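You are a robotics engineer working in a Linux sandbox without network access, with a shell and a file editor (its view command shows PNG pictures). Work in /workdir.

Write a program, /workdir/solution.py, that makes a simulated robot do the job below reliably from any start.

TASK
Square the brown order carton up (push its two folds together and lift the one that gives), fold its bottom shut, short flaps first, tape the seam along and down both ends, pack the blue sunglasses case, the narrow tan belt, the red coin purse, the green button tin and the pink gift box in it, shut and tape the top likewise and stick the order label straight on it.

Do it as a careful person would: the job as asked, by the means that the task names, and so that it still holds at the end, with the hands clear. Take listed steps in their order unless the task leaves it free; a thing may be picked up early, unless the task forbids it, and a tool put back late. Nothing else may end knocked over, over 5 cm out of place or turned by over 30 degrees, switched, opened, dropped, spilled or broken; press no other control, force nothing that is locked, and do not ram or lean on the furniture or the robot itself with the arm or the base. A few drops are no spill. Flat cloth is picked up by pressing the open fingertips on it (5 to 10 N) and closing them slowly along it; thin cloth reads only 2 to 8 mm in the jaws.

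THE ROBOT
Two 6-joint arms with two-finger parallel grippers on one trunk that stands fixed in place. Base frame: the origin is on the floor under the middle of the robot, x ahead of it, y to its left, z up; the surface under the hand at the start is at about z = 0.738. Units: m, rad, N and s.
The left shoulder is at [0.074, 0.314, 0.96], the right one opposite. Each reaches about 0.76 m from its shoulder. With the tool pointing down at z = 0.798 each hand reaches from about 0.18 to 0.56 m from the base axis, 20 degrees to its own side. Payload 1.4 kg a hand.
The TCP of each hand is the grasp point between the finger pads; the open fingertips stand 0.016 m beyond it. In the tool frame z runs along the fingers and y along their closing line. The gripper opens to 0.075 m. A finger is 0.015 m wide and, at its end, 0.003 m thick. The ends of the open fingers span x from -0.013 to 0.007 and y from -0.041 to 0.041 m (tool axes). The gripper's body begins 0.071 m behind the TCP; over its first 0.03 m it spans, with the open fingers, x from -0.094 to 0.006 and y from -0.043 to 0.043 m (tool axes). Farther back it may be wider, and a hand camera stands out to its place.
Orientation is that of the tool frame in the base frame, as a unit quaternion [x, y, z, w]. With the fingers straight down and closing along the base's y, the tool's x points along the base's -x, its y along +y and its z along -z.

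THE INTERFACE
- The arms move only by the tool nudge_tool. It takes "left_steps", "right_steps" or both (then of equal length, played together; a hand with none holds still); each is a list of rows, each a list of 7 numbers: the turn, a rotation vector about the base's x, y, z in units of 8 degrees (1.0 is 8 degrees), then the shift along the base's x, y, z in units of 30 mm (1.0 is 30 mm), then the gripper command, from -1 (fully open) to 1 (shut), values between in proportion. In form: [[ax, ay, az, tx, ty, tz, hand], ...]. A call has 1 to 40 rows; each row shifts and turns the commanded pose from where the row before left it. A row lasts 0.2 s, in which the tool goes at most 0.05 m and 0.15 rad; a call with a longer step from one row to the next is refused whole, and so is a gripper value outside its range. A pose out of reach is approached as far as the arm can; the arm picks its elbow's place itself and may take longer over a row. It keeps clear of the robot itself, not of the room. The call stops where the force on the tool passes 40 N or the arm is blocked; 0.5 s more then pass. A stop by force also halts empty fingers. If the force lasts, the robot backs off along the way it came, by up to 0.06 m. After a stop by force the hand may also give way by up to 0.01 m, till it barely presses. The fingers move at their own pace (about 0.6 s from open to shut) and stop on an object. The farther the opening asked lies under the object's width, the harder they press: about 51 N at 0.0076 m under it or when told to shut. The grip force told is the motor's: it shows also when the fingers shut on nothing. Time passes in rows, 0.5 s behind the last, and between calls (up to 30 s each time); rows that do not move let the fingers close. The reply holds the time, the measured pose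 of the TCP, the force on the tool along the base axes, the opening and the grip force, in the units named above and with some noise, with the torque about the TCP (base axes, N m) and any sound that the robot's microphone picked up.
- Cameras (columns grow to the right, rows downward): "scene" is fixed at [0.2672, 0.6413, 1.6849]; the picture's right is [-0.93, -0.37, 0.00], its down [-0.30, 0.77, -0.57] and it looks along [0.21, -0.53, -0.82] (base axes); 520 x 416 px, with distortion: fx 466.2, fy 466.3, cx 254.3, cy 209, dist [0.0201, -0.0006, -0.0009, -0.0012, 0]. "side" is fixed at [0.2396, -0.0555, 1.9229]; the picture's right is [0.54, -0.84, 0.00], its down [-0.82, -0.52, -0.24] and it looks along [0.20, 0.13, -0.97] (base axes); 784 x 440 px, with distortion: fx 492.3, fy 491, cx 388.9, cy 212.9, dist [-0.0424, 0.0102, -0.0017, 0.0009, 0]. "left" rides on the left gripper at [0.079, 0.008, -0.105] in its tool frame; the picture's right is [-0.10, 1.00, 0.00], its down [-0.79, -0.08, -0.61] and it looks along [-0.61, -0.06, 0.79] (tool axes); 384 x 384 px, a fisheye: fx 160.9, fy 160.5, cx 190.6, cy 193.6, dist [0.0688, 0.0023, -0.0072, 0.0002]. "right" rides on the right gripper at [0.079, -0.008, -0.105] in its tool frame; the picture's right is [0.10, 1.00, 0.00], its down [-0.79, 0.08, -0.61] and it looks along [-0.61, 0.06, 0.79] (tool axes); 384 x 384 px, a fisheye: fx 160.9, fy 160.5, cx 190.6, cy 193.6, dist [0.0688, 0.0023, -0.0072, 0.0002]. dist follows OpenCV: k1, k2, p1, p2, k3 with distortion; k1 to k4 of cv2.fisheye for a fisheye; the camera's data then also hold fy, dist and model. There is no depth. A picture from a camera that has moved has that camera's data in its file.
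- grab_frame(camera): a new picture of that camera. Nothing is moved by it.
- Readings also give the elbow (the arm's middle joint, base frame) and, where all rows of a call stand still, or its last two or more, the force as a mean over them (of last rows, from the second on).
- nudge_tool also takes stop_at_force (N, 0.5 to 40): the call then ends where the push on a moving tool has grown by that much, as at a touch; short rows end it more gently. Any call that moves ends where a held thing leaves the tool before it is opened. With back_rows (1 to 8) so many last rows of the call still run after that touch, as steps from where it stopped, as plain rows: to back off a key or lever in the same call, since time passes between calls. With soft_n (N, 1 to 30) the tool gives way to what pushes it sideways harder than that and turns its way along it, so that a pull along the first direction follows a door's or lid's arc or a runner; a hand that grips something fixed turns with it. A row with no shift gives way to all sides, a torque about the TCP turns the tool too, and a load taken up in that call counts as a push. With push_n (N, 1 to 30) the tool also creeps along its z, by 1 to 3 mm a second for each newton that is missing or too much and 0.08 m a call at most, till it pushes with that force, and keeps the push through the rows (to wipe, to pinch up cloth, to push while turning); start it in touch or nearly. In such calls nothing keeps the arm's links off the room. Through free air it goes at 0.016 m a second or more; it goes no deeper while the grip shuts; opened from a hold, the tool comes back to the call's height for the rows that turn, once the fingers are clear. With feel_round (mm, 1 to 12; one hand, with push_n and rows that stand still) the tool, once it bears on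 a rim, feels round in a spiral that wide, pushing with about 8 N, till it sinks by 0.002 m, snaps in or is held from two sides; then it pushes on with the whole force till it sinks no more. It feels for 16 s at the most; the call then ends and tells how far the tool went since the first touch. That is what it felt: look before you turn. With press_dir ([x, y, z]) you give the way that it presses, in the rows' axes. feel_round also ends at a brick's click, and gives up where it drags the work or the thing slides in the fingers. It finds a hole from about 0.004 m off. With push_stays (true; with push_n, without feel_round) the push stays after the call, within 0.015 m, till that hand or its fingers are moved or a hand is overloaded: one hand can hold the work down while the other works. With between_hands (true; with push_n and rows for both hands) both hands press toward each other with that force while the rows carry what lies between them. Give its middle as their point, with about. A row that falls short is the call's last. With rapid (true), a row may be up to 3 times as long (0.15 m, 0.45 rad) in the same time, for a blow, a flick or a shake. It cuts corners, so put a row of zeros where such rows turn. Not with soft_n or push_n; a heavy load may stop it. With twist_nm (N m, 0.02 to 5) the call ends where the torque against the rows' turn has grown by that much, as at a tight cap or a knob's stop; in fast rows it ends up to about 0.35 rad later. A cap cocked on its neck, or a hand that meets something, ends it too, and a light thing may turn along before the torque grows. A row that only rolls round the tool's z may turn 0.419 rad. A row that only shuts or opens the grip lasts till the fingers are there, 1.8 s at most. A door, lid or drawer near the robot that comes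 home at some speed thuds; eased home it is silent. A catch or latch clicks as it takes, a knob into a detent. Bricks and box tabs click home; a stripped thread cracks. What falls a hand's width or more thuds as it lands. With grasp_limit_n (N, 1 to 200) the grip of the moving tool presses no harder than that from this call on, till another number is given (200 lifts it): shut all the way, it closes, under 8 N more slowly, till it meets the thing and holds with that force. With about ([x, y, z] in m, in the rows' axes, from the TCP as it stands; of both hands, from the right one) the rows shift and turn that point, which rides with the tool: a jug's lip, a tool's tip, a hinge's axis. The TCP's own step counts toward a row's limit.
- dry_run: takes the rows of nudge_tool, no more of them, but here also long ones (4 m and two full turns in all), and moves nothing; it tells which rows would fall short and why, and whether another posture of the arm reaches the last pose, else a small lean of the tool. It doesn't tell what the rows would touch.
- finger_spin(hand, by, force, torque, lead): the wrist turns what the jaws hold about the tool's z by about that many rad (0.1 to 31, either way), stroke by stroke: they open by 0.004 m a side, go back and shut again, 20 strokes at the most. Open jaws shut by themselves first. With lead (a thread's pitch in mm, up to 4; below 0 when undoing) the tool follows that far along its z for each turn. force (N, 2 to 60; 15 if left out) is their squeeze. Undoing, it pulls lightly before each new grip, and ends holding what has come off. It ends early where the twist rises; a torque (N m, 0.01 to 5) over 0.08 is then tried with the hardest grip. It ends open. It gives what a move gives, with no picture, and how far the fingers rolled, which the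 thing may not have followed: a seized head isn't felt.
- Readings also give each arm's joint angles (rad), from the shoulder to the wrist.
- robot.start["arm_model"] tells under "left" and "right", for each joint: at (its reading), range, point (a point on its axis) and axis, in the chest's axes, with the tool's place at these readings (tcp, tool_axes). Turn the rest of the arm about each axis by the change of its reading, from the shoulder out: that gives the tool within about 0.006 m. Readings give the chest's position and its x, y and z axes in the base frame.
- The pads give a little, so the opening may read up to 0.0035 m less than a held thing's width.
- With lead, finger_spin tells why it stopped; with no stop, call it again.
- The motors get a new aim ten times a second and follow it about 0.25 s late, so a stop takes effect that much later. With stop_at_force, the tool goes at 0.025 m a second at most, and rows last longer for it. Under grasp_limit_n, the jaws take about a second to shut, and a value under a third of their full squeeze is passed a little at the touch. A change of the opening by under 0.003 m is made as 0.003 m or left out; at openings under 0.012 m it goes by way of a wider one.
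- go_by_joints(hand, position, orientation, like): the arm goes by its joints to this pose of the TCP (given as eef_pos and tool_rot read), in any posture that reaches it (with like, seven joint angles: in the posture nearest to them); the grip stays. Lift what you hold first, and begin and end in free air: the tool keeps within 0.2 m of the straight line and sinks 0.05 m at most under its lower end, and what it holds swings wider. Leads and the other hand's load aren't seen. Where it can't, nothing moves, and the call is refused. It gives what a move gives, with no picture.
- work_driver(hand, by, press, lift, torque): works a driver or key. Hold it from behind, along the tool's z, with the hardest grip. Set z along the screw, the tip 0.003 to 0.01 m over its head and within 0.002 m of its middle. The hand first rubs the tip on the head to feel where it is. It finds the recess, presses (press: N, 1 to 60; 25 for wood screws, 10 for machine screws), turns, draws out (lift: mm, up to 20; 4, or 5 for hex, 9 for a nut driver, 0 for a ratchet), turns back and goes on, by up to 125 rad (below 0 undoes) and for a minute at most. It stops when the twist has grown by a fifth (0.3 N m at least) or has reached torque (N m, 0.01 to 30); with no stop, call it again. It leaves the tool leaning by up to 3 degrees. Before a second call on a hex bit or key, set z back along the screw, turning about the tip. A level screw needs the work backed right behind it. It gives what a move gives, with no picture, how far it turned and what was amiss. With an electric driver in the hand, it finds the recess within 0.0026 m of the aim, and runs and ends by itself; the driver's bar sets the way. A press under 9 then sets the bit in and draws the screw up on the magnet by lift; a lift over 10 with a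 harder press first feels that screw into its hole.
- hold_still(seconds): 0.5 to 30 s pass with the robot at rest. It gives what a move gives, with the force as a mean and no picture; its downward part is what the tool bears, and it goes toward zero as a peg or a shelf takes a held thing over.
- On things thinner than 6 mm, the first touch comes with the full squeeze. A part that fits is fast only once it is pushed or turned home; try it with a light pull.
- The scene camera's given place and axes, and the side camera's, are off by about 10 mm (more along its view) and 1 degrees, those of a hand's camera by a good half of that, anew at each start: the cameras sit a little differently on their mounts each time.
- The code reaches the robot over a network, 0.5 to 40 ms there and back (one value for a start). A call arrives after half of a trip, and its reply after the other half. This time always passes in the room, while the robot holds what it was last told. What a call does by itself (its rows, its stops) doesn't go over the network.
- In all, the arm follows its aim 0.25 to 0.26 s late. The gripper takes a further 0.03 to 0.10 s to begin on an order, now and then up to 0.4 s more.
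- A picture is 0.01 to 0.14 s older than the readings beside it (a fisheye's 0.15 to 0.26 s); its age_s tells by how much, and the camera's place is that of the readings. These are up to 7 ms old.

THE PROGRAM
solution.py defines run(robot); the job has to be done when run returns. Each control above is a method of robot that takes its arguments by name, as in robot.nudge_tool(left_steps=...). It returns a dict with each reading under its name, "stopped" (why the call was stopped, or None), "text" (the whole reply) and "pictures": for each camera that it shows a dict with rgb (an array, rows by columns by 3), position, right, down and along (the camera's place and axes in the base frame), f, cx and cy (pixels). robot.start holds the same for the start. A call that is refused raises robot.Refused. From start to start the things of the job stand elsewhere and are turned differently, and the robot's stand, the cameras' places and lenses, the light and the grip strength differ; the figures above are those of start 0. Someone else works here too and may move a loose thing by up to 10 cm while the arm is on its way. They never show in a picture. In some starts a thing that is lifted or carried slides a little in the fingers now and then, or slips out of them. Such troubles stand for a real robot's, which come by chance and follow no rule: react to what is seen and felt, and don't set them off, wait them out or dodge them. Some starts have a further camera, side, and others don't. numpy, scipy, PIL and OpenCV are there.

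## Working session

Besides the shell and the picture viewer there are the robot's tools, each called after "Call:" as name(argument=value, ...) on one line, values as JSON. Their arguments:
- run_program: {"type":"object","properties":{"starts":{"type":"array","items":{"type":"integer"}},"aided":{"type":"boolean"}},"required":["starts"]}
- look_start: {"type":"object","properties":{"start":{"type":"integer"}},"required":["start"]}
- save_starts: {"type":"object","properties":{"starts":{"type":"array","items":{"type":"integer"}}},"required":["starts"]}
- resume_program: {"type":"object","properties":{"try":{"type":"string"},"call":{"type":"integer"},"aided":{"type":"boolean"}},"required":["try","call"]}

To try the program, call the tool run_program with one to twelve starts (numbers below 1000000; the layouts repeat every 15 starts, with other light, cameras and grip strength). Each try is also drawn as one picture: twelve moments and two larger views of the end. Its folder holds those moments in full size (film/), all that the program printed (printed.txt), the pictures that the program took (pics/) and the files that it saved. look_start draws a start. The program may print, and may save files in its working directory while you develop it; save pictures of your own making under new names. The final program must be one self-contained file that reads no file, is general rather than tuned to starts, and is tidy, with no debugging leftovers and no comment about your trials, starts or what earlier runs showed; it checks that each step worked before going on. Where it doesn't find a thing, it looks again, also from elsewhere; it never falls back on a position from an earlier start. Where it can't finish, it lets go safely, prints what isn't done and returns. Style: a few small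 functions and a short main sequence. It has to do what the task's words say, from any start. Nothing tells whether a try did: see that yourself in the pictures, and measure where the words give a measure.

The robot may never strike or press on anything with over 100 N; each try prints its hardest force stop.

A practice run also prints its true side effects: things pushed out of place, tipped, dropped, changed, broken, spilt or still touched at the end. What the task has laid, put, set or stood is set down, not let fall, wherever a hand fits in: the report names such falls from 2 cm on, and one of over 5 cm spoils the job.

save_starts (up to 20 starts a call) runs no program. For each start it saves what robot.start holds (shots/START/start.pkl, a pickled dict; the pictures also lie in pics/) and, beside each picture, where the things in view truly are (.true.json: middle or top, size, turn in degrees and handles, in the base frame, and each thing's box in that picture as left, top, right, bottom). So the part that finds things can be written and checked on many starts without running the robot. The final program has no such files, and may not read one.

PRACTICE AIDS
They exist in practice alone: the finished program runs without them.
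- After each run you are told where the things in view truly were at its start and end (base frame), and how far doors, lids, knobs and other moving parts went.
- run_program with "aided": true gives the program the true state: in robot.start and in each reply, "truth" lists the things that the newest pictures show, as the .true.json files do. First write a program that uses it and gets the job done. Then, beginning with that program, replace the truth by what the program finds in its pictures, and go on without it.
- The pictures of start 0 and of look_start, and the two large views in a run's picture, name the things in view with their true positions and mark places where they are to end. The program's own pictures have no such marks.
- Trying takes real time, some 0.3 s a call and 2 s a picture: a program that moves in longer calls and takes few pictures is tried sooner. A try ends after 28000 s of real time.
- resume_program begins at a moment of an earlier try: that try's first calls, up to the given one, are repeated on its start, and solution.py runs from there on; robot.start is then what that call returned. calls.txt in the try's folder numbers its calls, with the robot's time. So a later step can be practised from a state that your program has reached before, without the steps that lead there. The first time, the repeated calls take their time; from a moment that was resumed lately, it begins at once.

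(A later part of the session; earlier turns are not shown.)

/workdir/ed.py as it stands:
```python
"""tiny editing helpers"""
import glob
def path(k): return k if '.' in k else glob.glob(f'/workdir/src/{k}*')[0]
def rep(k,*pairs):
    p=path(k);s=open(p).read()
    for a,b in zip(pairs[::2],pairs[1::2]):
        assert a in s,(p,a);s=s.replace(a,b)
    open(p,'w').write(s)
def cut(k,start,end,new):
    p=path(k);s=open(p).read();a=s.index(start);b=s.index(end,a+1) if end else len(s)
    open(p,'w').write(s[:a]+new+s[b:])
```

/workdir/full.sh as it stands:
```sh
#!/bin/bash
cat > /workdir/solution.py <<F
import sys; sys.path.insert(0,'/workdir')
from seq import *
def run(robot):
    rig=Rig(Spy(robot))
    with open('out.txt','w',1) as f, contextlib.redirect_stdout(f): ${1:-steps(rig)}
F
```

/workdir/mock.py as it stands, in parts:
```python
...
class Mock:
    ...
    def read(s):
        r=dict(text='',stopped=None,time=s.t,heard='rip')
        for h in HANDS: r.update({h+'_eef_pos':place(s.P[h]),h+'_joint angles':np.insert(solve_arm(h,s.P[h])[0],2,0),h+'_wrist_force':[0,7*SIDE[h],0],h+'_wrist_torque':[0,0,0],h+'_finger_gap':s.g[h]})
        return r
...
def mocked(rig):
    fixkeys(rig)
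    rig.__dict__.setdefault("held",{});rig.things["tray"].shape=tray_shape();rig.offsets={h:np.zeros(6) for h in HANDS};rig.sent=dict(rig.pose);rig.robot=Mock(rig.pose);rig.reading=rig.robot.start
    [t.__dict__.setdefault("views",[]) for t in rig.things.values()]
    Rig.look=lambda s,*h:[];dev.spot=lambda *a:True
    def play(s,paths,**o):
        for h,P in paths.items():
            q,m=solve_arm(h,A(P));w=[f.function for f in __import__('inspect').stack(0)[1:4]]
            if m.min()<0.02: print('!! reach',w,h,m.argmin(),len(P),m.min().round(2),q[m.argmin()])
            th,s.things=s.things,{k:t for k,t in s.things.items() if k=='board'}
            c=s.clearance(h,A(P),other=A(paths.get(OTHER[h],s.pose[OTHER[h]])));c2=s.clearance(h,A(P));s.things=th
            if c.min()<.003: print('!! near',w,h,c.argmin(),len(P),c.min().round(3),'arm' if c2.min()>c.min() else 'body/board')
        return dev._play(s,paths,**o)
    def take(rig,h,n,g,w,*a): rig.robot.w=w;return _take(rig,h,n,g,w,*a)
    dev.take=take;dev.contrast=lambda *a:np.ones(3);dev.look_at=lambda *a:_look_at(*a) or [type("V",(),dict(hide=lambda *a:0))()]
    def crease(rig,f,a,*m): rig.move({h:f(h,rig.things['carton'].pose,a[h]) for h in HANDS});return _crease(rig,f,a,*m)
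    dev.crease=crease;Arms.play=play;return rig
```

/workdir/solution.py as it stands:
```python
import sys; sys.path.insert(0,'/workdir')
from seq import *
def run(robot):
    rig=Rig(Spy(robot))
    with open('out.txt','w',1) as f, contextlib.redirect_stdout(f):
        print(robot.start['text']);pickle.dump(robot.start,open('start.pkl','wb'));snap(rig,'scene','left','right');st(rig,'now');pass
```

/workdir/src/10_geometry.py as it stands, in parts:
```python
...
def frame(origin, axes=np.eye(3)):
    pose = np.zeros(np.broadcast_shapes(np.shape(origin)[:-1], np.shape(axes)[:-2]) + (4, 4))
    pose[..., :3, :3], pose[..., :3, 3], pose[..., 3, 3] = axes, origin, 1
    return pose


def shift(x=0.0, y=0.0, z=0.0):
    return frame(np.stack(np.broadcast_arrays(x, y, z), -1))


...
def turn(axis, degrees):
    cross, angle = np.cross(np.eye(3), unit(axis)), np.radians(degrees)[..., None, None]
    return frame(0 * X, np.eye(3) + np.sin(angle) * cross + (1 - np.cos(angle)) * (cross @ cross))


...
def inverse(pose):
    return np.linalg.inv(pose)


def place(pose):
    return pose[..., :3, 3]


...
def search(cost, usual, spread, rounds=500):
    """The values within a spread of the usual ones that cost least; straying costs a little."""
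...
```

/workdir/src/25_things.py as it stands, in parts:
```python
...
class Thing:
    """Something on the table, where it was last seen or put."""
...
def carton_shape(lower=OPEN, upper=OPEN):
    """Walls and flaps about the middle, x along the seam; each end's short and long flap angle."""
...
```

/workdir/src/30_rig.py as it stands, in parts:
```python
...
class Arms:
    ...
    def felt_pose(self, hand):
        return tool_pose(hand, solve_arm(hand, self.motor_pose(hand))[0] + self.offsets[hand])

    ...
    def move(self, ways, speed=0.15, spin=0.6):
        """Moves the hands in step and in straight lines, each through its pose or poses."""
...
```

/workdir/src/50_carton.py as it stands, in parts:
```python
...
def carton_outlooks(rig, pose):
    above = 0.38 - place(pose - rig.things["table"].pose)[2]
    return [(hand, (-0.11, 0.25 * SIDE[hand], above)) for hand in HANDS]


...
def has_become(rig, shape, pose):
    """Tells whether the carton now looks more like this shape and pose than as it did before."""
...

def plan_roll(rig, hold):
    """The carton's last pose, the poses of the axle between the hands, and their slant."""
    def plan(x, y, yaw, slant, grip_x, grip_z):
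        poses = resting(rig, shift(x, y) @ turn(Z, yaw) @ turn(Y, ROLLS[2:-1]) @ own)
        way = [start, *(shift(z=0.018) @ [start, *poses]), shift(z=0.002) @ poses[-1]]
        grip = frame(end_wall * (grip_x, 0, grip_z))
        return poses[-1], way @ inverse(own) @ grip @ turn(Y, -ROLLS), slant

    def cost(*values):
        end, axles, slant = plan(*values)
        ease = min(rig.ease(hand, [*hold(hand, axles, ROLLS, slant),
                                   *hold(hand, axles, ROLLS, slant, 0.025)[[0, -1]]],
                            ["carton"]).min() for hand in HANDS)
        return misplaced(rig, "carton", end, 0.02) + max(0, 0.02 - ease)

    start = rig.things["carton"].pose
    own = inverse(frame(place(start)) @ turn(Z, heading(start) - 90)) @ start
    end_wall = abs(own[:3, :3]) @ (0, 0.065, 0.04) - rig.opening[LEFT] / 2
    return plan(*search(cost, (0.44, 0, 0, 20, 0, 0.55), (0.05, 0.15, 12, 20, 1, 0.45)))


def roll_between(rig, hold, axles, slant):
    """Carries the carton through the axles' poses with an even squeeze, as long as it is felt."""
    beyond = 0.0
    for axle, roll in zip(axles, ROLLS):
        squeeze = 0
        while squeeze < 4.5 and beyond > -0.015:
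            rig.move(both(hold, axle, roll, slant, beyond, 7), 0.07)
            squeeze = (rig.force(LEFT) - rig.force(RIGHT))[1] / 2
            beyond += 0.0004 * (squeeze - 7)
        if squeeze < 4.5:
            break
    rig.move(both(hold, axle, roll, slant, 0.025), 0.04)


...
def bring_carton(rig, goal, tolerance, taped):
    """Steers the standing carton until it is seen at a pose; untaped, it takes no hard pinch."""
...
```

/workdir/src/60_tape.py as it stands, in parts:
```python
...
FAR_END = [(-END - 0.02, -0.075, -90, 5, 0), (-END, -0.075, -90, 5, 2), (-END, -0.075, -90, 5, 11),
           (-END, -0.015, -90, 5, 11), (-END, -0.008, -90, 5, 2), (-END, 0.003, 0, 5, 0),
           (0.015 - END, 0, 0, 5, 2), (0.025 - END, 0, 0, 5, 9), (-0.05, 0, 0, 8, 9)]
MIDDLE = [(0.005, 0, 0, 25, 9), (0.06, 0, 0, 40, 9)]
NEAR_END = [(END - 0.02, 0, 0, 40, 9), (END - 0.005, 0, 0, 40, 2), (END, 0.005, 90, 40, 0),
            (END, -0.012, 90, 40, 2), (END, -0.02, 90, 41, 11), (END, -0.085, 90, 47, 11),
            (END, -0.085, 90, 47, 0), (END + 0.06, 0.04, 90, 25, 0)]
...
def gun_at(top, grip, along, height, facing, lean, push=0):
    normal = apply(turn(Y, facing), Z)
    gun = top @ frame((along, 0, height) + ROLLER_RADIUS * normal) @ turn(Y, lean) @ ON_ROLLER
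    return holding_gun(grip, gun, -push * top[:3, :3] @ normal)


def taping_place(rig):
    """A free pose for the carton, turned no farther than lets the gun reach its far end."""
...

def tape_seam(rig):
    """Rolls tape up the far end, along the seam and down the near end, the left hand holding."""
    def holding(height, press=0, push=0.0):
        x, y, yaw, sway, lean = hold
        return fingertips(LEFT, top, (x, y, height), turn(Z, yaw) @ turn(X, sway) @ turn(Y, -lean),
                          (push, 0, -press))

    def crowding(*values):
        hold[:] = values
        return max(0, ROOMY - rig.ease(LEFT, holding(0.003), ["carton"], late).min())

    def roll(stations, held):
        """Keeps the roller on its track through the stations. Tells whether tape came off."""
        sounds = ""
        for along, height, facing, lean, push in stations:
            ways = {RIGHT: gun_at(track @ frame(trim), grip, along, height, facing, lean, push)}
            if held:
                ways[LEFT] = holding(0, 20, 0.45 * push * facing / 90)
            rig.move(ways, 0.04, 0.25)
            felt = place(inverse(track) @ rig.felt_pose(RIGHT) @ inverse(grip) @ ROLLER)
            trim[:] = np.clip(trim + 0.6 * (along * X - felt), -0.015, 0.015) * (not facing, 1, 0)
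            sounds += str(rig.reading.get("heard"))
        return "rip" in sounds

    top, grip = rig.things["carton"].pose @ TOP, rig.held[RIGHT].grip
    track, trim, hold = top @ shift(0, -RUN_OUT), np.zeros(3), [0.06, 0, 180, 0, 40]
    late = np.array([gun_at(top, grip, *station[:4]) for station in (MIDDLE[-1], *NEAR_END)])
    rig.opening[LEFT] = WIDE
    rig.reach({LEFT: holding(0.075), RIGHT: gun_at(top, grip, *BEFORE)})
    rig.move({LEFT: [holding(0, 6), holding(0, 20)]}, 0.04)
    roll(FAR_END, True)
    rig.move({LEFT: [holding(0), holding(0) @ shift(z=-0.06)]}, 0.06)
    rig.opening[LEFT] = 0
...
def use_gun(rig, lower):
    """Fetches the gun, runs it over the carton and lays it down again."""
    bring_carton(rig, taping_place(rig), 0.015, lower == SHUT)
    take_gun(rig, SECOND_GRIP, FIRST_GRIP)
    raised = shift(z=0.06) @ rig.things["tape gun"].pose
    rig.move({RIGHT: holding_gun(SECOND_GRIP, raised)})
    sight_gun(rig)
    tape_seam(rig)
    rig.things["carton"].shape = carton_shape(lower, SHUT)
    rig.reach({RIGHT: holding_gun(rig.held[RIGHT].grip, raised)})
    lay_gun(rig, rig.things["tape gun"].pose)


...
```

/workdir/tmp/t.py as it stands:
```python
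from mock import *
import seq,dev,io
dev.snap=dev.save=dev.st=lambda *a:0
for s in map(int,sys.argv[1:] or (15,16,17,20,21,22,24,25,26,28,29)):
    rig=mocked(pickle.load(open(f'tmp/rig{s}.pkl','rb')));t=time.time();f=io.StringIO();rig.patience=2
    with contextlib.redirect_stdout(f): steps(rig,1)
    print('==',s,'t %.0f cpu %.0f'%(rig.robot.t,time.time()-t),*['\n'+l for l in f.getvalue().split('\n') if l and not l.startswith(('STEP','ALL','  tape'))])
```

```bash
cd /workdir; cat > tmp/e.py <<'E'
from ed import *
rep('60','''(-END, -0.008, -90, 5, 2), (-END, 0.003, 0, 5, 0),
           (0.015 - END, 0, 0, 5, 2), (0.025 - END, 0, 0, 5, 9)''','''(-END, -0.008, -90, 5, 2), (-END, 0.009, 0, 5, 0),
           (0.02 - END, 0.007, 0, 5, 0), (0.025 - END, 0, 0, 5, 9)''',
'''(END, 0.005, 90, 40, 0),
            (END, -0.012, 90, 40, 2), (END, -0.02, 90, 41, 11)''','''(END + 0.002, 0.005, 90, 40, 0),
            (END + 0.005, -0.02, 90, 40, 0), (END, -0.022, 90, 41, 11)''')
cut('60','    def roll(stations, held):','    top, grip = rig.things','''    def roll_to(station, held):
        """Goes to a station; where the roller hangs on a corner, it is lifted off a little."""
        along, height, facing, _, push = station
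        face = shift(along, 0, height) @ turn(Y, facing) @ shift(z=ROLLER_RADIUS)
        for lift in (0, 0.005, 0.01, 0.015):
            ways = {RIGHT: gun_at(track @ frame(trim + lift * face[:3, 2]), grip, *station)}
            if held:
                ways[LEFT] = holding(0, 20, 0.45 * push * facing / 90)
            rig.move(ways, 0.04, 0.25)
            miss = place(inverse(track @ face) @ rig.felt_pose(RIGHT) @ inverse(grip) @ ROLLER)
            if push or miss[0] > -0.009:
                break
        return miss

    def roll(stations, held):
        """Keeps the roller on its track through the stations. Tells whether tape came off."""
        sounds = ""
        for station in stations:
            miss = roll_to(station, held)
            trim[:] = np.clip(trim - 0.6 * miss, -0.015, 0.015) * (not station[2], 1, 0)
            track[2, 3] += miss[2] * (station in MIDDLE)
            sounds += str(rig.reading.get("heard"))
        return "rip" in sounds

''')
rep('60','''    bring_carton(rig, taping_place(rig), 0.015, lower == SHUT)
    take_gun''','''    if rig.things.pop("tape", None):  # A run that was broken off may have shut the flaps.
        has_become(rig, carton_shape(lower, SHUT), rig.things["carton"].pose)
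    bring_carton(rig, taping_place(rig), 0.015, lower == SHUT)
    take_gun''','''    tape_seam(rig)
''','''    tape_seam(rig)
    del rig.things["tape"]
''')
rep('50','def plan_roll(rig, hold):','def plan_roll(rig, hold, off_centre):','(0.44, 0, 0, 20, 0, 0.55), (0.05, 0.15, 12, 20, 1, 0.45)','(0.44, 0, 0, 20, off_centre, 0.55), (0.05, 0.15, 12, 20, 1, 0.45)')
E
./py tmp/e.py; grep -n "grip_x" src/50*; cat tmp/roll.py; ./py tmp/roll.py 097 093 | cut -c1-220
```

```text
185:    def plan(x, y, yaw, slant, grip_x, grip_z):
188:        grip = frame(end_wall * (grip_x, 0, grip_z))
from dev import *
import glob,re
for d in sorted(sum([glob.glob(f'runs/{r}_start*') for r in sys.argv[1:]],[])):
    run=d[5:];txt=open(d+'/out.txt').read();L=log(run);R=load(run,32)
    ends=[int(n) for n in re.findall(r'(\d+) DONE tip_over',txt)+re.findall(r'TROUBLE (\d+) the carton has not rolled',txt)]
    for n in sorted(ends)[1:]:
        T={};o=[];C0=None
        for e in L:
            T.update(e['truth'])
            if e['n']<n-22 or e['n']>n: continue
            sq=(e['r']['left_wrist_force'][1]-e['r']['right_wrist_force'][1])/2
            C=R.gauge@true_pose(T,'carton',np.eye(4))
            w=A(T['back wall']['axis']);a=deg(np.arctan2(w[0],w[2]))
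            if C0 is None: C0=C;a0=a
            if sq>3.5 and not o: o.append('grip %s'%(1000*(place(e['felt'][LEFT]@FINGERTIP)+place(e['felt'][RIGHT]@FINGERTIP)-2*place(C))/2)[::2].round())
            if o and e['n']<n-4: o.append('%d(%d)'%((a-a0+180)%360-180,sq))
        print(run,n,*o)
093_start67 331 grip [-9. 28.] 0(7) 0(5) 0(6) 0(4) 0(3) 0(7) 0(5) 0(8) 0(8) 0(9) 0(9) 0(0) 90(0)
093_start67 356 grip [-24.  57.] 0(8) 0(6) 0(4) 0(6) 0(4) 0(7) 0(7) 0(7) 0(8) 0(8) 0(0) 90(0)
093_start68 330 grip [-12.  26.] 0(7) 0(5) 0(6) 0(5) 0(5) 0(4) 0(8) 0(8) 0(9) 0(6) 0(0) 90(0)
093_start68 355 grip [-38.  50.] 0(8) 0(6) 0(5) 0(4) 0(6) 0(6) 0(6) 0(9) 0(8) 0(9) 0(0) 0(0)
093_start70 330 grip [-14.  26.] 0(9) 0(5) 0(5) 0(6) 0(5) 0(5) 0(7) 0(9) 0(7) 0(10) 0(0) 90(0)
093_start70 356 grip [-33.  67.] 0(9) 0(5) 0(6) 0(5) 0(4) 0(5) 0(6) 0(10) 0(8) 0(8) 0(8) 0(0) 0(0)
093_start71 330 grip [-3. 26.] 0(9) 0(5) 0(5) 0(5) 0(5) 0(5) 0(8) 0(9) 0(8) 0(9) 0(0) 90(0)
093_start71 355 grip [-31.  44.] 0(9) 0(4) 0(5) 0(5) 0(5) 0(6) 0(7) 0(9) 0(10) 0(8) 0(0) 90(0)
093_start72 321 grip [-18.  27.] 0(6) 0(4) 0(4) 0(5) 0(4) 0(6) 0(6) 0(7) 0(9) 0(9) 0(6) 0(0) 90(0)
093_start72 347 grip [-37.  59.] 0(6) 0(4) 0(3) 0(6) 0(5) 0(5) 0(5) 0(7) 0(8) 0(8) 0(9) 0(0) 90(0)
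093_start73 320 grip [-15.  25.] 0(7) 0(4) 0(5) 0(5) 0(5) 0(4) 0(6) 0(8) 0(8) 0(10) 0(8) 0(0) 90(0)
093_start73 347 grip [-29.  58.] 0(7) 0(4) 0(4) 0(5) 0(6) 0(4) 0(6) 0(6) 0(8) 0(7) 0(9) 0(10) 0(0) 90(0)
093_start74 318 grip [-7. 25.] 0(7) 0(4) 0(5) 0(6) 0(4) 0(6) 0(10) 0(8) 0(8) 0(6) 0(0) 90(0)
093_start74 343 grip [-33.  52.] 0(8) 0(5) 0(6) 0(5) 0(5) 0(6) 0(6) 0(8) 0(8) 0(8) 0(-1) 90(0)
093_start76 330 grip [-8. 25.] 0(5) 0(4) 0(4) 0(6) 0(5) 0(5) 0(8) 0(8) 0(9) 0(10) 0(0) 90(0)
093_start76 356 grip [-14.  38.] 0(7) 0(3) 0(5) 0(4) 0(5) 0(5) 0(6) 0(8) 0(7) 0(7) 0(10) 0(0) 90(0)
093_start78 321 grip [-16.  25.] 0(5) 0(2) 0(5) 0(4) 0(6) 0(4) 0(5) 0(5) 0(8) 0(9) 0(9) 0(10) 0(0) 90(0)
093_start78 348 grip [-34.  41.] 0(4) 0(3) 0(5) 0(5) 0(4) 0(4) 0(5) 0(7) 0(8) 0(8) 0(8) 0(9) 0(0) 90(0)
093_start79 318 grip [-13.  27.] 0(8) 0(5) 0(5) 0(6) 0(5) 0(5) 0(7) 0(9) 0(8) 0(8) 0(0) 90(0)
093_start79 343 grip [-24.  58.] 0(9) 0(4) 0(5) 0(6) 0(6) 0(6) 0(8) 0(8) 0(9) 0(7) 0(-1) 90(0)
093_start81 481 grip [-15.  26.] 0(4) 0(3) 0(4) 0(4) 0(5) 0(6) 0(5) 0(5) 0(6) 0(10) 0(8) 0(9) 0(0) 90(0)
093_start81 508 grip [-41.  50.] 0(5) 0(2) 0(5) 0(4) 0(3) 0(7) 0(5) 0(7) 0(7) 0(9) 0(9) 0(10) 0(-1) 90(0)
097_start84 476 grip [-4. 25.] 0(8) 0(5) 0(6) 0(6) 0(5) 0(5) 0(9) 69(8) 84(9) 90(8) 90(0) 90(0)
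097_start84 501 grip [-33.  50.] 0(8) 4(5) 5(6) 19(6) 33(5) 46(7) 52(7) 52(8) 84(8) 90(9) 90(0) 90(0)
097_start88 326 grip [-15.  27.] 0(8) 0(5) 0(5) 0(6) 0(4) 0(6) 0(5) 0(7) 0(8) 0(8) 0(9) 0(-1) 90(0)
097_start88 352 grip [-30.  59.] 0(6) 0(5) 0(5) 0(3) 0(6) 0(6) 0(5) 0(8) 0(9) 0(9) 0(8) 0(0) 0(0)
```

```bash
cd /workdir; cat > tmp/e.py <<'E'
from ed import *
rep('50','def plan_roll(rig, hold, off_centre):','def plan_roll(rig, hold):',
'''    return plan(*search(cost, (0.44, 0, 0, 20, off_centre, 0.55), (0.05, 0.15, 12, 20, 1, 0.45)))''',
'''    usual = (0.44, 0, 0, 20, -0.7 * (hold is shut_on), 0.55)
    return plan(*search(cost, usual, (0.05, 0.15, 12, 20, 1, 0.45)))''',
'(grip_x, 0, grip_z)','(max(-1, grip_x), 0, grip_z)',
'''    beyond = 0.0
    for axle''','''    beyond, wanted = 0.0, 11 if hold is shut_on else 7
    for axle''','beyond > -0.015:','beyond > -0.002 * wanted:','beyond, 7), 0.07)','beyond, wanted), 0.07)','(squeeze - 7)','(squeeze - wanted)')
rep('mock.py','dev.take=take;','dev.take=take;dev.way_up=lambda *a:0;dev.has_become=lambda rig,s,p:[rig.things.__setitem__("carton",Thing(s,p)),_look_at(rig,p,carton_outlooks(rig,p))];')
E
./py tmp/e.py; (./py tmp/t.py 15 17 21 > tmp/m1.txt 2>&1 &  ./py tmp/t.py 24 26 29 > tmp/m2.txt 2>&1; wait); cat tmp/m1.txt tmp/m2.txt | cut -c1-200
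```

```text
== 15 t 54 cpu 1 
TROUBLE 21 the fingers have slipped off a fold ['square_up'] 
Trying again: the fingers have slipped off a fold. 
TROUBLE 34 the fingers have slipped off a fold ['square_up'] 
GAVE UP 
== 17 t 51 cpu 1 
TROUBLE 21 the fingers have slipped off a fold ['square_up'] 
Trying again: the fingers have slipped off a fold. 
TROUBLE 34 the fingers have slipped off a fold ['square_up'] 
GAVE UP 
== 21 t 62 cpu 1 
TROUBLE 21 the fingers have slipped off a fold ['square_up'] 
Trying again: the fingers have slipped off a fold. 
TROUBLE 34 the fingers have slipped off a fold ['square_up'] 
GAVE UP 
== 24 t 56 cpu 1 
TROUBLE 21 the fingers have slipped off a fold ['square_up'] 
Trying again: the fingers have slipped off a fold. 
TROUBLE 34 the fingers have slipped off a fold ['square_up'] 
GAVE UP 
== 26 t 56 cpu 1 
TROUBLE 21 the fingers have slipped off a fold ['square_up'] 
Trying again: the fingers have slipped off a fold. 
TROUBLE 34 the fingers have slipped off a fold ['square_up'] 
GAVE UP 
== 29 t 53 cpu 1 
TROUBLE 21 the fingers have slipped off a fold ['square_up'] 
Trying again: the fingers have slipped off a fold. 
TROUBLE 34 the fingers have slipped off a fold ['square_up'] 
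GAVE UP 
```

```bash
cd /workdir; sed -i 's/\[0,7\*SIDE\[h\],0\]/[0,9*SIDE[h],5]/' mock.py; (./py tmp/t.py 15 17 21 > tmp/m1.txt 2>&1 &  ./py tmp/t.py 24 26 29 > tmp/m2.txt 2>&1; wait); cat tmp/m1.txt tmp/m2.txt | cut -c1-200
```

```text
== 15 t 1015 cpu 97 
!! near ['move', 'roll_to', 'roll'] right 10 11 -0.041 body/board 
!! near ['move', 'roll_to', 'roll'] right 0 6 -0.042 body/board 
!! near ['move', 'roll_to', 'roll'] right 0 1 -0.039 body/board 
!! near ['move', 'roll_to', 'roll'] right 0 1 -0.042 body/board 
!! near ['move', 'roll_to', 'roll'] right 0 1 -0.043 body/board 
!! near ['move', 'roll_to', 'roll'] right 0 21 -0.034 body/board
== 17 t 975 cpu 94 
!! near ['move', 'roll_to', 'roll'] right 10 11 -0.041 body/board 
!! near ['move', 'roll_to', 'roll'] right 0 6 -0.04 body/board 
!! near ['move', 'roll_to', 'roll'] right 0 1 -0.039 body/board 
!! near ['move', 'roll_to', 'roll'] right 0 1 -0.041 body/board 
!! near ['move', 'roll_to', 'roll'] right 0 1 -0.041 body/board 
!! near ['move', 'roll_to', 'roll'] right 0 21 -0.032 body/board
== 21 t 1037 cpu 95 
!! near ['move', 'roll_to', 'roll'] right 0 1 0.001 body/board 
!! near ['move', 'roll_to', 'roll'] right 10 11 -0.031 body/board 
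!! near ['move', 'roll_to', 'roll'] right 2 6 -0.032 body/board 
!! near ['move', 'roll_to', 'roll'] right 0 1 -0.03 body/board 
!! near ['move', 'roll_to', 'roll'] right 0 1 -0.03 body/board 
!! near ['move', 'roll_to', 'roll'] right 0 1 -0.03 body/board 
!! near ['move', 'roll_to', 'roll'] right 0 21 -0.025 body/board
== 24 t 1046 cpu 96 
!! near ['move', 'roll_to', 'roll'] right 10 11 -0.037 body/board 
!! near ['move', 'roll_to', 'roll'] right 0 6 -0.036 body/board 
!! near ['move', 'roll_to', 'roll'] right 0 1 -0.036 body/board 
!! near ['move', 'roll_to', 'roll'] right 0 1 -0.036 body/board 
!! near ['move', 'roll_to', 'roll'] right 0 1 -0.036 body/board 
!! near ['move', 'roll_to', 'roll'] right 0 21 -0.028 body/board
== 26 t 1032 cpu 96 
!! near ['move', 'roll_to', 'roll'] right 10 11 -0.038 body/board 
!! near ['move', 'roll_to', 'roll'] right 0 6 -0.037 body/board 
!! near ['move', 'roll_to', 'roll'] right 0 1 -0.036 body/board 
!! near ['move', 'roll_to', 'roll'] right 0 1 -0.036 body/board 
!! near ['move', 'roll_to', 'roll'] right 0 1 -0.036 body/board 
!! near ['move', 'roll_to', 'roll'] right 0 21 -0.031 body/board
== 29 t 982 cpu 94 
!! near ['move', 'roll_to', 'roll'] right 10 11 -0.034 body/board 
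!! near ['move', 'roll_to', 'roll'] right 4 6 -0.033 body/board 
!! near ['move', 'roll_to', 'roll'] right 0 1 -0.033 body/board 
!! near ['move', 'roll_to', 'roll'] right 0 1 -0.033 body/board 
!! near ['move', 'roll_to', 'roll'] right 0 1 -0.033 body/board 
!! near ['move', 'roll_to', 'roll'] right 0 21 -0.025 body/board
```

```bash
cd /workdir; ./full.sh
```

```text
(no output)
```

Call:
run_program(starts=[18,90,91,92,94,95,96,97,98,99,103,104], aided=true)

```text
start 18: the program ran to its end; ended at 261 s after 204 calls; force stops 0; side effects: none; picture: runs/100_start18/film.png
truly, at the start (base frame, m): brown order carton middle [0.477, 0.017, 0.744], turned -99.0 degrees; blue sunglasses case middle [0.559, 0.337, 0.763], turned -46.0 degrees; brown order carton inside top [0.433, 0.024, 0.83], turned -99.0 degrees; narrow tan belt middle [0.588, 0.429, 0.76], turned -49.0 degrees; red coin purse middle [0.521, 0.25, 0.758], turned -44.0 degrees; green button tin middle [0.654, 0.354, 0.757], turned -29.0 degrees; pink gift box middle [0.458, 0.322, 0.761], turned -55.0 degrees; order label middle [0.363, -0.558, 0.817], turned -117.0 degrees; red tape gun middle [0.438, -0.396, 0.771], turned -6.0 degrees; label feeder middle [0.386, -0.569, 0.779], turned -117.0 degrees; brown order carton right bottom flap middle [0.357, -0.171, 0.747], turned to -0.0 degrees (shut 90.0, open 0.0); brown order carton back bottom flap middle [0.358, -0.136, 0.753], turned to 0.0 degrees (shut 90.0, open 0.0); brown order carton back wall middle [0.451, -0.151, 0.753], turned to 178.0 degrees (shut 90.0, open 0.0); brown order carton back top flap middle [0.544, -0.165, 0.753], turned to 0.0 degrees (shut 90.0, open 0.0); cream picking tray middle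 [0.557, 0.335, 0.748], turned -49.0 degrees
truly, at the end (base frame, m): brown order carton middle [0.477, 0.017, 0.744], turned -99.0 degrees; blue sunglasses case middle [0.559, 0.337, 0.763], turned -46.0 degrees; brown order carton inside top [0.433, 0.024, 0.83], turned -99.0 degrees; narrow tan belt middle [0.588, 0.429, 0.76], turned -49.0 degrees; red coin purse middle [0.521, 0.25, 0.758], turned -44.0 degrees; green button tin middle [0.654, 0.354, 0.757], turned -29.0 degrees; pink gift box middle [0.458, 0.322, 0.761], turned -55.0 degrees; order label middle [0.363, -0.558, 0.817], turned -117.0 degrees; brown order carton right bottom flap middle [0.357, -0.171, 0.747], turned to -0.0 degrees (shut 90.0, open 0.0); brown order carton back bottom flap middle [0.358, -0.136, 0.753], turned to 0.0 degrees (shut 90.0, open 0.0); brown order carton back wall middle [0.451, -0.151, 0.753], turned to 178.0 degrees (shut 90.0, open 0.0); red tape gun middle [0.438, -0.396, 0.771], turned -6.0 degrees; brown order carton back top flap middle [0.544, -0.165, 0.753], turned to 0.0 degrees (shut 90.0, open 0.0); brown order carton front bottom flap middle [0.384, 0.032, 0.744], turned to 0.0 degrees (shut 90.0, open 0.0); label feeder middle [0.386, -0.569, 0.779], turned -117.0 degrees; brown order carton left bottom flap middle [0.394, 0.066, 0.751], turned to 0.0 degrees (shut 90.0, open 0.0)
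truly, parts that move: brown order carton right bottom flap turns from 90 (shut) to 0 (open) degrees: -0 at the start, -0 to -0 on the way, -0 at the end; brown order carton back bottom flap turns from 90 (shut) to 0 (open) degrees: 0 at the start, 0 to 0 on the way, 0 at the end; brown order carton back wall turns from 90 (shut) to 0 (open) degrees: 178 at the start, 178 to 178 on the way, 178 at the end; brown order carton back top flap turns from 90 (shut) to 0 (open) degrees: 0 at the start, 0 to 0 on the way, 0 at the end; brown order carton right wall turns from 90 (shut) to 0 (open) degrees: 2 at the start, 2 to 2 on the way, 2 at the end; brown order carton left bottom flap turns from 90 (shut) to 0 (open) degrees: 0 at the start, 0 to 0 on the way, 0 at the end; brown order carton right top flap turns from 90 (shut) to 0 (open) degrees: -0 at the start, -0 to -0 on the way, -0 at the end; brown order carton left wall turns from 90 (shut) to 0 (open) degrees: 2 at the start, 2 to 2 on the way, 2 at the end

start 90: the program ran to its end; ended at 1351 s after 742 calls; force stops 0; side effects: blue sunglasses case was let fall 2 cm into its place; picture: runs/100_start90/film.png
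truly, at the start (base frame, m): brown order carton middle [0.472, 0.035, 0.74], turned -72.0 degrees; blue sunglasses case middle [0.592, 0.384, 0.759], turned -170.0 degrees; brown order carton inside top [0.43, 0.021, 0.826], turned -72.0 degrees; narrow tan belt middle [0.651, 0.309, 0.756], turned -173.0 degrees; red coin purse middle [0.542, 0.465, 0.754], turned -168.0 degrees; green button tin middle [0.552, 0.297, 0.753], turned -153.0 degrees; pink gift box middle [0.637, 0.476, 0.757], turned -179.0 degrees; order label middle [0.49, -0.502, 0.813], turned -101.0 degrees; brown order carton front bottom flap middle [0.383, 0.005, 0.74], turned to 0.0 degrees (shut 90.0, open 0.0); brown order carton left bottom flap middle [0.376, 0.04, 0.746], turned to 0.0 degrees (shut 90.0, open 0.0); brown order carton back bottom flap middle [0.437, -0.156, 0.749], turned to 0.0 degrees (shut 90.0, open 0.0); brown order carton right bottom flap middle [0.452, -0.188, 0.743], turned to -0.0 degrees (shut 90.0, open 0.0); brown order carton left wall middle [0.461, 0.068, 0.746], turned to 2.0 degrees (shut 90.0, open 0.0); brown order carton back wall middle [0.526, -0.126, 0.749], turned to 178.0 degrees (shut 90.0, open 0.0); brown order carton left top flap middle [0.546, 0.097, 0.746], turned to 0.0 degrees (shut 90.0, open 0.0); brown order carton front top flap middle [0.561, 0.065, 0.74], turned to 0.0 degrees (shut 90.0, open 0.0)
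truly, at the end (base frame, m): brown order carton middle [0.521, 0.022, 0.79], turned -90.0 degrees; blue sunglasses case middle [0.477, -0.006, 0.762], turned 94.0 degrees; brown order carton inside top [0.435, 0.023, 0.746], turned -90.0 degrees; narrow tan belt middle [0.404, -0.04, 0.759], turned 119.0 degrees; red coin purse middle [0.469, -0.016, 0.791], turned 92.0 degrees; green button tin middle [0.389, -0.039, 0.784], turned 69.0 degrees; pink gift box middle [0.398, 0.023, 0.756], turned 7.0 degrees; order label middle [0.392, 0.018, 0.843], turned -3.0 degrees; label feeder middle [0.516, -0.507, 0.775], turned -101.0 degrees; red tape gun middle [0.501, -0.352, 0.767], turned -3.0 degrees; brown order carton left wall middle [0.435, 0.141, 0.79], turned to 87.7 degrees (shut 90.0, open 0.0); brown order carton left top flap middle [0.437, 0.098, 0.834], turned to 94.0 degrees (shut 90.0, open 0.0); brown order carton right wall middle [0.434, -0.103, 0.79], turned to 87.7 degrees (shut 90.0, open 0.0); brown order carton right top flap middle [0.432, -0.059, 0.837], turned to 90.0 degrees (shut 90.0, open 0.0)
truly, parts that move: brown order carton front bottom flap turns from 90 (shut) to 0 (open) degrees: 0 at the start, 0 to 90.4 on the way, 90 at the end; brown order carton left bottom flap turns from 90 (shut) to 0 (open) degrees: 0 at the start, 0 to 154.6 on the way, 89.7 at the end; brown order carton back bottom flap turns from 90 (shut) to 0 (open) degrees: 0 at the start, 0 to 90.4 on the way, 90 at the end; brown order carton right bottom flap turns from 90 (shut) to 0 (open) degrees: -0 at the start, -0 to 156 on the way, 89.7 at the end; brown order carton left wall turns from 90 (shut) to 0 (open) degrees: 2 at the start, 2 to 135 on the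 way, 87.7 at the end; brown order carton back wall turns from 90 (shut) to 0 (open) degrees: 178 at the start, 45 to 178 on the way, 92.3 at the end; brown order carton left top flap turns from 90 (shut) to 0 (open) degrees: 0 at the start, 0 to 154.3 on the way, 94 at the end; brown order carton front top flap turns from 90 (shut) to 0 (open) degrees: 0 at the start, -1.2 to 90.3 on the way, 90.2 at the end

start 91: the program ran to its end; ended at 1361 s after 742 calls; force stops 0; side effects: none; picture: runs/100_start91/film.png
truly, at the start (base frame, m): brown order carton middle [0.457, -0.01, 0.745], turned -122.0 degrees; blue sunglasses case middle [0.58, 0.314, 0.765], turned 55.0 degrees; brown order carton inside top [0.42, 0.014, 0.832], turned -122.0 degrees; narrow tan belt middle [0.485, 0.326, 0.762], turned 52.0 degrees; red coin purse middle [0.672, 0.293, 0.76], turned 57.0 degrees; green button tin middle [0.547, 0.404, 0.759], turned 72.0 degrees; pink gift box middle [0.614, 0.218, 0.763], turned 46.0 degrees; order label middle [0.454, -0.646, 0.819], turned -74.0 degrees; red tape gun middle [0.382, -0.452, 0.773], turned -12.0 degrees; brown order carton right wall middle [0.349, -0.184, 0.748], turned to 2.0 degrees (shut 90.0, open 0.0); label feeder middle [0.479, -0.639, 0.781], turned -74.0 degrees; brown order carton back top flap middle [0.447, -0.203, 0.755], turned to 0.0 degrees (shut 90.0, open 0.0); brown order carton back wall middle [0.368, -0.154, 0.755], turned to 178.0 degrees (shut 90.0, open 0.0); brown order carton right bottom flap middle [0.273, -0.136, 0.748], turned to -0.0 degrees (shut 90.0, open 0.0); brown order carton back bottom flap middle [0.288, -0.104, 0.755], turned to 0.0 degrees (shut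 90.0, open 0.0); cream picking tray middle [0.583, 0.313, 0.75], turned 52.0 degrees
truly, at the end (base frame, m): brown order carton middle [0.522, 0.026, 0.796], turned -91.0 degrees; blue sunglasses case middle [0.479, -0.006, 0.767], turned -88.0 degrees; brown order carton inside top [0.436, 0.027, 0.751], turned -91.0 degrees; narrow tan belt middle [0.403, -0.034, 0.765], turned -110.0 degrees; red coin purse middle [0.481, -0.003, 0.796], turned -93.0 degrees; green button tin middle [0.392, -0.037, 0.79], turned -95.0 degrees; pink gift box middle [0.4, 0.028, 0.762], turned -85.0 degrees; order label middle [0.393, 0.02, 0.848], turned -2.0 degrees; red tape gun middle [0.39, -0.452, 0.773], turned -12.0 degrees; label feeder middle [0.479, -0.639, 0.781], turned -74.0 degrees; brown order carton right wall middle [0.434, -0.098, 0.796], turned to 87.9 degrees (shut 90.0, open 0.0); brown order carton right top flap middle [0.433, -0.055, 0.843], turned to 89.9 degrees (shut 90.0, open 0.0); brown order carton left wall middle [0.437, 0.146, 0.796], turned to 87.9 degrees (shut 90.0, open 0.0); brown order carton left top flap middle [0.438, 0.103, 0.84], turned to 93.3 degrees (shut 90.0, open 0.0)
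truly, parts that move: brown order carton right wall turns from 90 (shut) to 0 (open) degrees: 2 at the start, 2 to 90.2 on the way, 87.9 at the end; brown order carton back top flap turns from 90 (shut) to 0 (open) degrees: 0 at the start, -0.4 to 90.3 on the way, 90.2 at the end; brown order carton back wall turns from 90 (shut) to 0 (open) degrees: 178 at the start, 45 to 178 on the way, 92.1 at the end; brown order carton right bottom flap turns from 90 (shut) to 0 (open) degrees: -0 at the start, -0 to 154.9 on the way, 89.7 at the end; brown order carton back bottom flap turns from 90 (shut) to 0 (open) degrees: 0 at the start, 0 to 90.4 on the way, 90 at the end; brown order carton right top flap turns from 90 (shut) to 0 (open) degrees: -0 at the start, -1.5 to 112.2 on the way, 89.9 at the end; brown order carton left bottom flap turns from 90 (shut) to 0 (open) degrees: 0 at the start, 0 to 155.2 on the way, 90.6 at the end; brown order carton front bottom flap turns from 90 (shut) to 0 (open) degrees: 0 at the start, 0 to 90.4 on the way, 90 at the end

start 92: the program ran to its end; ended at 1264 s after 695 calls; force stops 0; side effects: none; picture: runs/100_start92/film.png
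truly, at the start (base frame, m): brown order carton middle [0.393, 0.117, 0.738], turned -79.0 degrees; blue sunglasses case middle [0.454, 0.428, 0.758], turned 132.0 degrees; brown order carton inside top [0.349, 0.109, 0.825], turned -79.0 degrees; narrow tan belt middle [0.422, 0.337, 0.755], turned 129.0 degrees; red coin purse middle [0.495, 0.513, 0.753], turned 134.0 degrees; green button tin middle [0.359, 0.415, 0.752], turned 149.0 degrees; pink gift box middle [0.555, 0.439, 0.756], turned 123.0 degrees; order label middle [0.429, -0.47, 0.812], turned -97.0 degrees; brown order carton back bottom flap middle [0.332, -0.067, 0.748], turned to 0.0 degrees (shut 90.0, open 0.0); brown order carton front bottom flap middle [0.301, 0.099, 0.738], turned to 0.0 degrees (shut 90.0, open 0.0); brown order carton back wall middle [0.425, -0.05, 0.748], turned to 178.0 degrees (shut 90.0, open 0.0); brown order carton left bottom flap middle [0.298, 0.135, 0.745], turned to 0.0 degrees (shut 90.0, open 0.0); brown order carton left wall middle [0.387, 0.151, 0.745], turned to 2.0 degrees (shut 90.0, open 0.0); brown order carton back top flap middle [0.517, -0.033, 0.748], turned to 0.0 degrees (shut 90.0, open 0.0); cream picking tray middle [0.456, 0.43, 0.743], turned 129.0 degrees; brown order carton front top flap middle [0.486, 0.134, 0.738], turned to 0.0 degrees (shut 90.0, open 0.0)
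truly, at the end (base frame, m): brown order carton middle [0.54, 0.031, 0.789], turned -90.0 degrees; blue sunglasses case middle [0.496, 0.0, 0.761], turned 89.0 degrees; brown order carton inside top [0.454, 0.032, 0.744], turned -90.0 degrees; red coin purse middle [0.5, -0.004, 0.79], turned 89.0 degrees; green button tin middle [0.413, -0.033, 0.783], turned 123.0 degrees; pink gift box middle [0.421, 0.026, 0.755], turned -74.0 degrees; order label middle [0.411, 0.03, 0.841], turned -1.0 degrees; label feeder middle [0.455, -0.474, 0.774], turned -97.0 degrees; cream picking tray middle [0.456, 0.43, 0.743], turned 129.0 degrees; red tape gun middle [0.412, -0.32, 0.766], turned -3.0 degrees; brown order carton left wall middle [0.454, 0.15, 0.789], turned to 87.7 degrees (shut 90.0, open 0.0); brown order carton left top flap middle [0.456, 0.107, 0.835], turned to 91.3 degrees (shut 90.0, open 0.0)
truly, parts that move: brown order carton back bottom flap turns from 90 (shut) to 0 (open) degrees: 0 at the start, 0 to 90.4 on the way, 90 at the end; brown order carton front bottom flap turns from 90 (shut) to 0 (open) degrees: 0 at the start, 0 to 90.4 on the way, 90 at the end; brown order carton back wall turns from 90 (shut) to 0 (open) degrees: 178 at the start, 45 to 178 on the way, 92.3 at the end; brown order carton left bottom flap turns from 90 (shut) to 0 (open) degrees: 0 at the start, 0 to 153.8 on the way, 89.7 at the end; brown order carton left wall turns from 90 (shut) to 0 (open) degrees: 2 at the start, 2 to 135 on the way, 87.7 at the end; brown order carton back top flap turns from 90 (shut) to 0 (open) degrees: 0 at the start, 0 to 90.3 on the way, 90.2 at the end; brown order carton front top flap turns from 90 (shut) to 0 (open) degrees: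 0 at the start, -1.2 to 90.3 on the way, 90.2 at the end; brown order carton left top flap turns from 90 (shut) to 0 (open) degrees: 0 at the start, 0 to 150.2 on the way, 91.3 at the end

start 94: the program ran to its end; ended at 1410 s after 762 calls; force stops 0; side effects: none; picture: runs/100_start94/film.png
truly, at the start (base frame, m): blue sunglasses case middle [0.521, 0.509, 0.768], turned -55.0 degrees; brown order carton inside top [0.467, 0.159, 0.836], turned -95.0 degrees; narrow tan belt middle [0.564, 0.595, 0.765], turned -58.0 degrees; red coin purse middle [0.47, 0.43, 0.763], turned -53.0 degrees; green button tin middle [0.617, 0.51, 0.763], turned -38.0 degrees; pink gift box middle [0.419, 0.51, 0.767], turned -64.0 degrees; order label middle [0.549, -0.458, 0.823], turned -74.0 degrees; brown order carton back bottom flap middle [0.403, -0.006, 0.759], turned to 0.0 degrees (shut 90.0, open 0.0); brown order carton right bottom flap middle [0.404, -0.041, 0.752], turned to -0.0 degrees (shut 90.0, open 0.0); brown order carton front bottom flap middle [0.418, 0.163, 0.749], turned to 0.0 degrees (shut 90.0, open 0.0); brown order carton left bottom flap middle [0.425, 0.198, 0.756], turned to 0.0 degrees (shut 90.0, open 0.0); brown order carton back wall middle [0.497, -0.014, 0.759], turned to 178.0 degrees (shut 90.0, open 0.0); brown order carton right wall middle [0.494, -0.049, 0.752], turned to 2.0 degrees (shut 90.0, open 0.0); brown order carton left wall middle [0.514, 0.19, 0.756], turned to 2.0 degrees (shut 90.0, open 0.0); brown order carton back top flap middle [0.59, -0.022, 0.759], turned to 0.0 degrees (shut 90.0, open 0.0); brown order carton right top flap middle [0.584, -0.056, 0.752], turned to -0.0 degrees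 (shut 90.0, open 0.0)
truly, at the end (base frame, m): brown order carton middle [0.536, 0.019, 0.8], turned -92.0 degrees; blue sunglasses case middle [0.493, -0.012, 0.771], turned -90.0 degrees; brown order carton inside top [0.449, 0.022, 0.755], turned -92.0 degrees; narrow tan belt middle [0.405, -0.034, 0.768], turned -132.0 degrees; red coin purse middle [0.491, -0.019, 0.801], turned -88.0 degrees; green button tin middle [0.406, -0.046, 0.794], turned -101.0 degrees; pink gift box middle [0.416, 0.02, 0.766], turned 95.0 degrees; order label middle [0.403, 0.02, 0.852], turned -4.0 degrees; cream picking tray middle [0.516, 0.51, 0.753], turned -57.0 degrees; red tape gun middle [0.483, -0.286, 0.776], turned 3.0 degrees; brown order carton left wall middle [0.453, 0.14, 0.8], turned to 87.8 degrees (shut 90.0, open 0.0); brown order carton left top flap middle [0.453, 0.097, 0.846], turned to 91.1 degrees (shut 90.0, open 0.0); label feeder middle [0.574, -0.451, 0.785], turned -74.0 degrees; brown order carton right wall middle [0.444, -0.103, 0.8], turned to 87.8 degrees (shut 90.0, open 0.0); brown order carton back top flap middle [0.405, 0.017, 0.85], turned to 90.2 degrees (shut 90.0, open 0.0); brown order carton right top flap middle [0.444, -0.06, 0.847], turned to 89.9 degrees (shut 90.0, open 0.0)
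truly, parts that move: brown order carton back bottom flap turns from 90 (shut) to 0 (open) degrees: 0 at the start, 0 to 90.3 on the way, 90 at the end; brown order carton right bottom flap turns from 90 (shut) to 0 (open) degrees: -0 at the start, -0 to 152 on the way, 89.7 at the end; brown order carton front bottom flap turns from 90 (shut) to 0 (open) degrees: 0 at the start, 0 to 90.4 on the way, 90 at the end; brown order carton left bottom flap turns from 90 (shut) to 0 (open) degrees: 0 at the start, 0 to 153.8 on the way, 89.7 at the end; brown order carton back wall turns from 90 (shut) to 0 (open) degrees: 178 at the start, 45 to 178 on the way, 92.2 at the end; brown order carton right wall turns from 90 (shut) to 0 (open) degrees: 2 at the start, 2 to 135 on the way, 87.8 at the end; brown order carton left wall turns from 90 (shut) to 0 (open) degrees: 2 at the start, 2 to 135 on the way, 87.8 at the end; brown order carton back top flap turns from 90 (shut) to 0 (open) degrees: 0 at the start, 0 to 90.4 on the way, 90.2 at the end

start 95: the program ran to its end; ended at 1361 s after 727 calls; force stops 0; side effects: none; picture: runs/100_start95/film.png
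truly, at the start (base frame, m): brown order carton middle [0.414, 0.082, 0.736], turned -78.0 degrees; blue sunglasses case middle [0.459, 0.41, 0.755], turned 26.0 degrees; brown order carton inside top [0.371, 0.073, 0.823], turned -78.0 degrees; narrow tan belt middle [0.381, 0.466, 0.752], turned 23.0 degrees; red coin purse middle [0.529, 0.346, 0.75], turned 28.0 degrees; green button tin middle [0.473, 0.505, 0.75], turned 43.0 degrees; pink gift box middle [0.441, 0.31, 0.753], turned 17.0 degrees; order label middle [0.483, -0.529, 0.809], turned -102.0 degrees; brown order carton front bottom flap middle [0.323, 0.063, 0.736], turned to 0.0 degrees (shut 90.0, open 0.0); brown order carton back bottom flap middle [0.356, -0.103, 0.746], turned to 0.0 degrees (shut 90.0, open 0.0); brown order carton left bottom flap middle [0.319, 0.099, 0.743], turned to 0.0 degrees (shut 90.0, open 0.0); brown order carton back wall middle [0.448, -0.084, 0.746], turned to 178.0 degrees (shut 90.0, open 0.0); brown order carton left wall middle [0.407, 0.117, 0.743], turned to 2.0 degrees (shut 90.0, open 0.0); brown order carton front top flap middle [0.506, 0.101, 0.736], turned to 0.0 degrees (shut 90.0, open 0.0); brown order carton back top flap middle [0.54, -0.065, 0.746], turned to 0.0 degrees (shut 90.0, open 0.0); brown order carton left top flap middle [0.496, 0.135, 0.743], turned to 0.0 degrees (shut 90.0, open 0.0)
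truly, at the end (base frame, m): brown order carton middle [0.537, 0.029, 0.787], turned -89.0 degrees; blue sunglasses case middle [0.49, 0.003, 0.758], turned -89.0 degrees; brown order carton inside top [0.45, 0.028, 0.742], turned -89.0 degrees; narrow tan belt middle [0.416, -0.03, 0.755], turned -50.0 degrees; red coin purse middle [0.495, -0.013, 0.787], turned -90.0 degrees; green button tin middle [0.414, -0.043, 0.781], turned -104.0 degrees; pink gift box middle [0.415, 0.029, 0.753], turned -83.0 degrees; order label middle [0.406, 0.027, 0.839], turned 2.0 degrees; cream picking tray middle [0.46, 0.407, 0.74], turned 23.0 degrees; label feeder middle [0.508, -0.534, 0.772], turned -102.0 degrees; red tape gun middle [0.482, -0.352, 0.763], turned 9.0 degrees; brown order carton left wall middle [0.448, 0.148, 0.787], turned to 88.6 degrees (shut 90.0, open 0.0); brown order carton left top flap middle [0.45, 0.105, 0.833], turned to 89.9 degrees (shut 90.0, open 0.0)
truly, parts that move: brown order carton front bottom flap turns from 90 (shut) to 0 (open) degrees: 0 at the start, 0 to 90.4 on the way, 90 at the end; brown order carton back bottom flap turns from 90 (shut) to 0 (open) degrees: 0 at the start, 0 to 90.3 on the way, 90 at the end; brown order carton left bottom flap turns from 90 (shut) to 0 (open) degrees: 0 at the start, 0 to 149.6 on the way, 89.7 at the end; brown order carton back wall turns from 90 (shut) to 0 (open) degrees: 178 at the start, 45 to 178 on the way, 91.4 at the end; brown order carton left wall turns from 90 (shut) to 0 (open) degrees: 2 at the start, 2 to 135 on the way, 88.6 at the end; brown order carton front top flap turns from 90 (shut) to 0 (open) degrees: 0 at the start, -1.2 to 90.3 on the way, 90.2 at the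 end; brown order carton back top flap turns from 90 (shut) to 0 (open) degrees: 0 at the start, -0.5 to 90.3 on the way, 90.2 at the end; brown order carton left top flap turns from 90 (shut) to 0 (open) degrees: 0 at the start, 0 to 145.2 on the way, 89.9 at the end

start 96: the program ran to its end; ended at 2079 s after 1132 calls; force stops 0; side effects: none; picture: runs/100_start96/film.png
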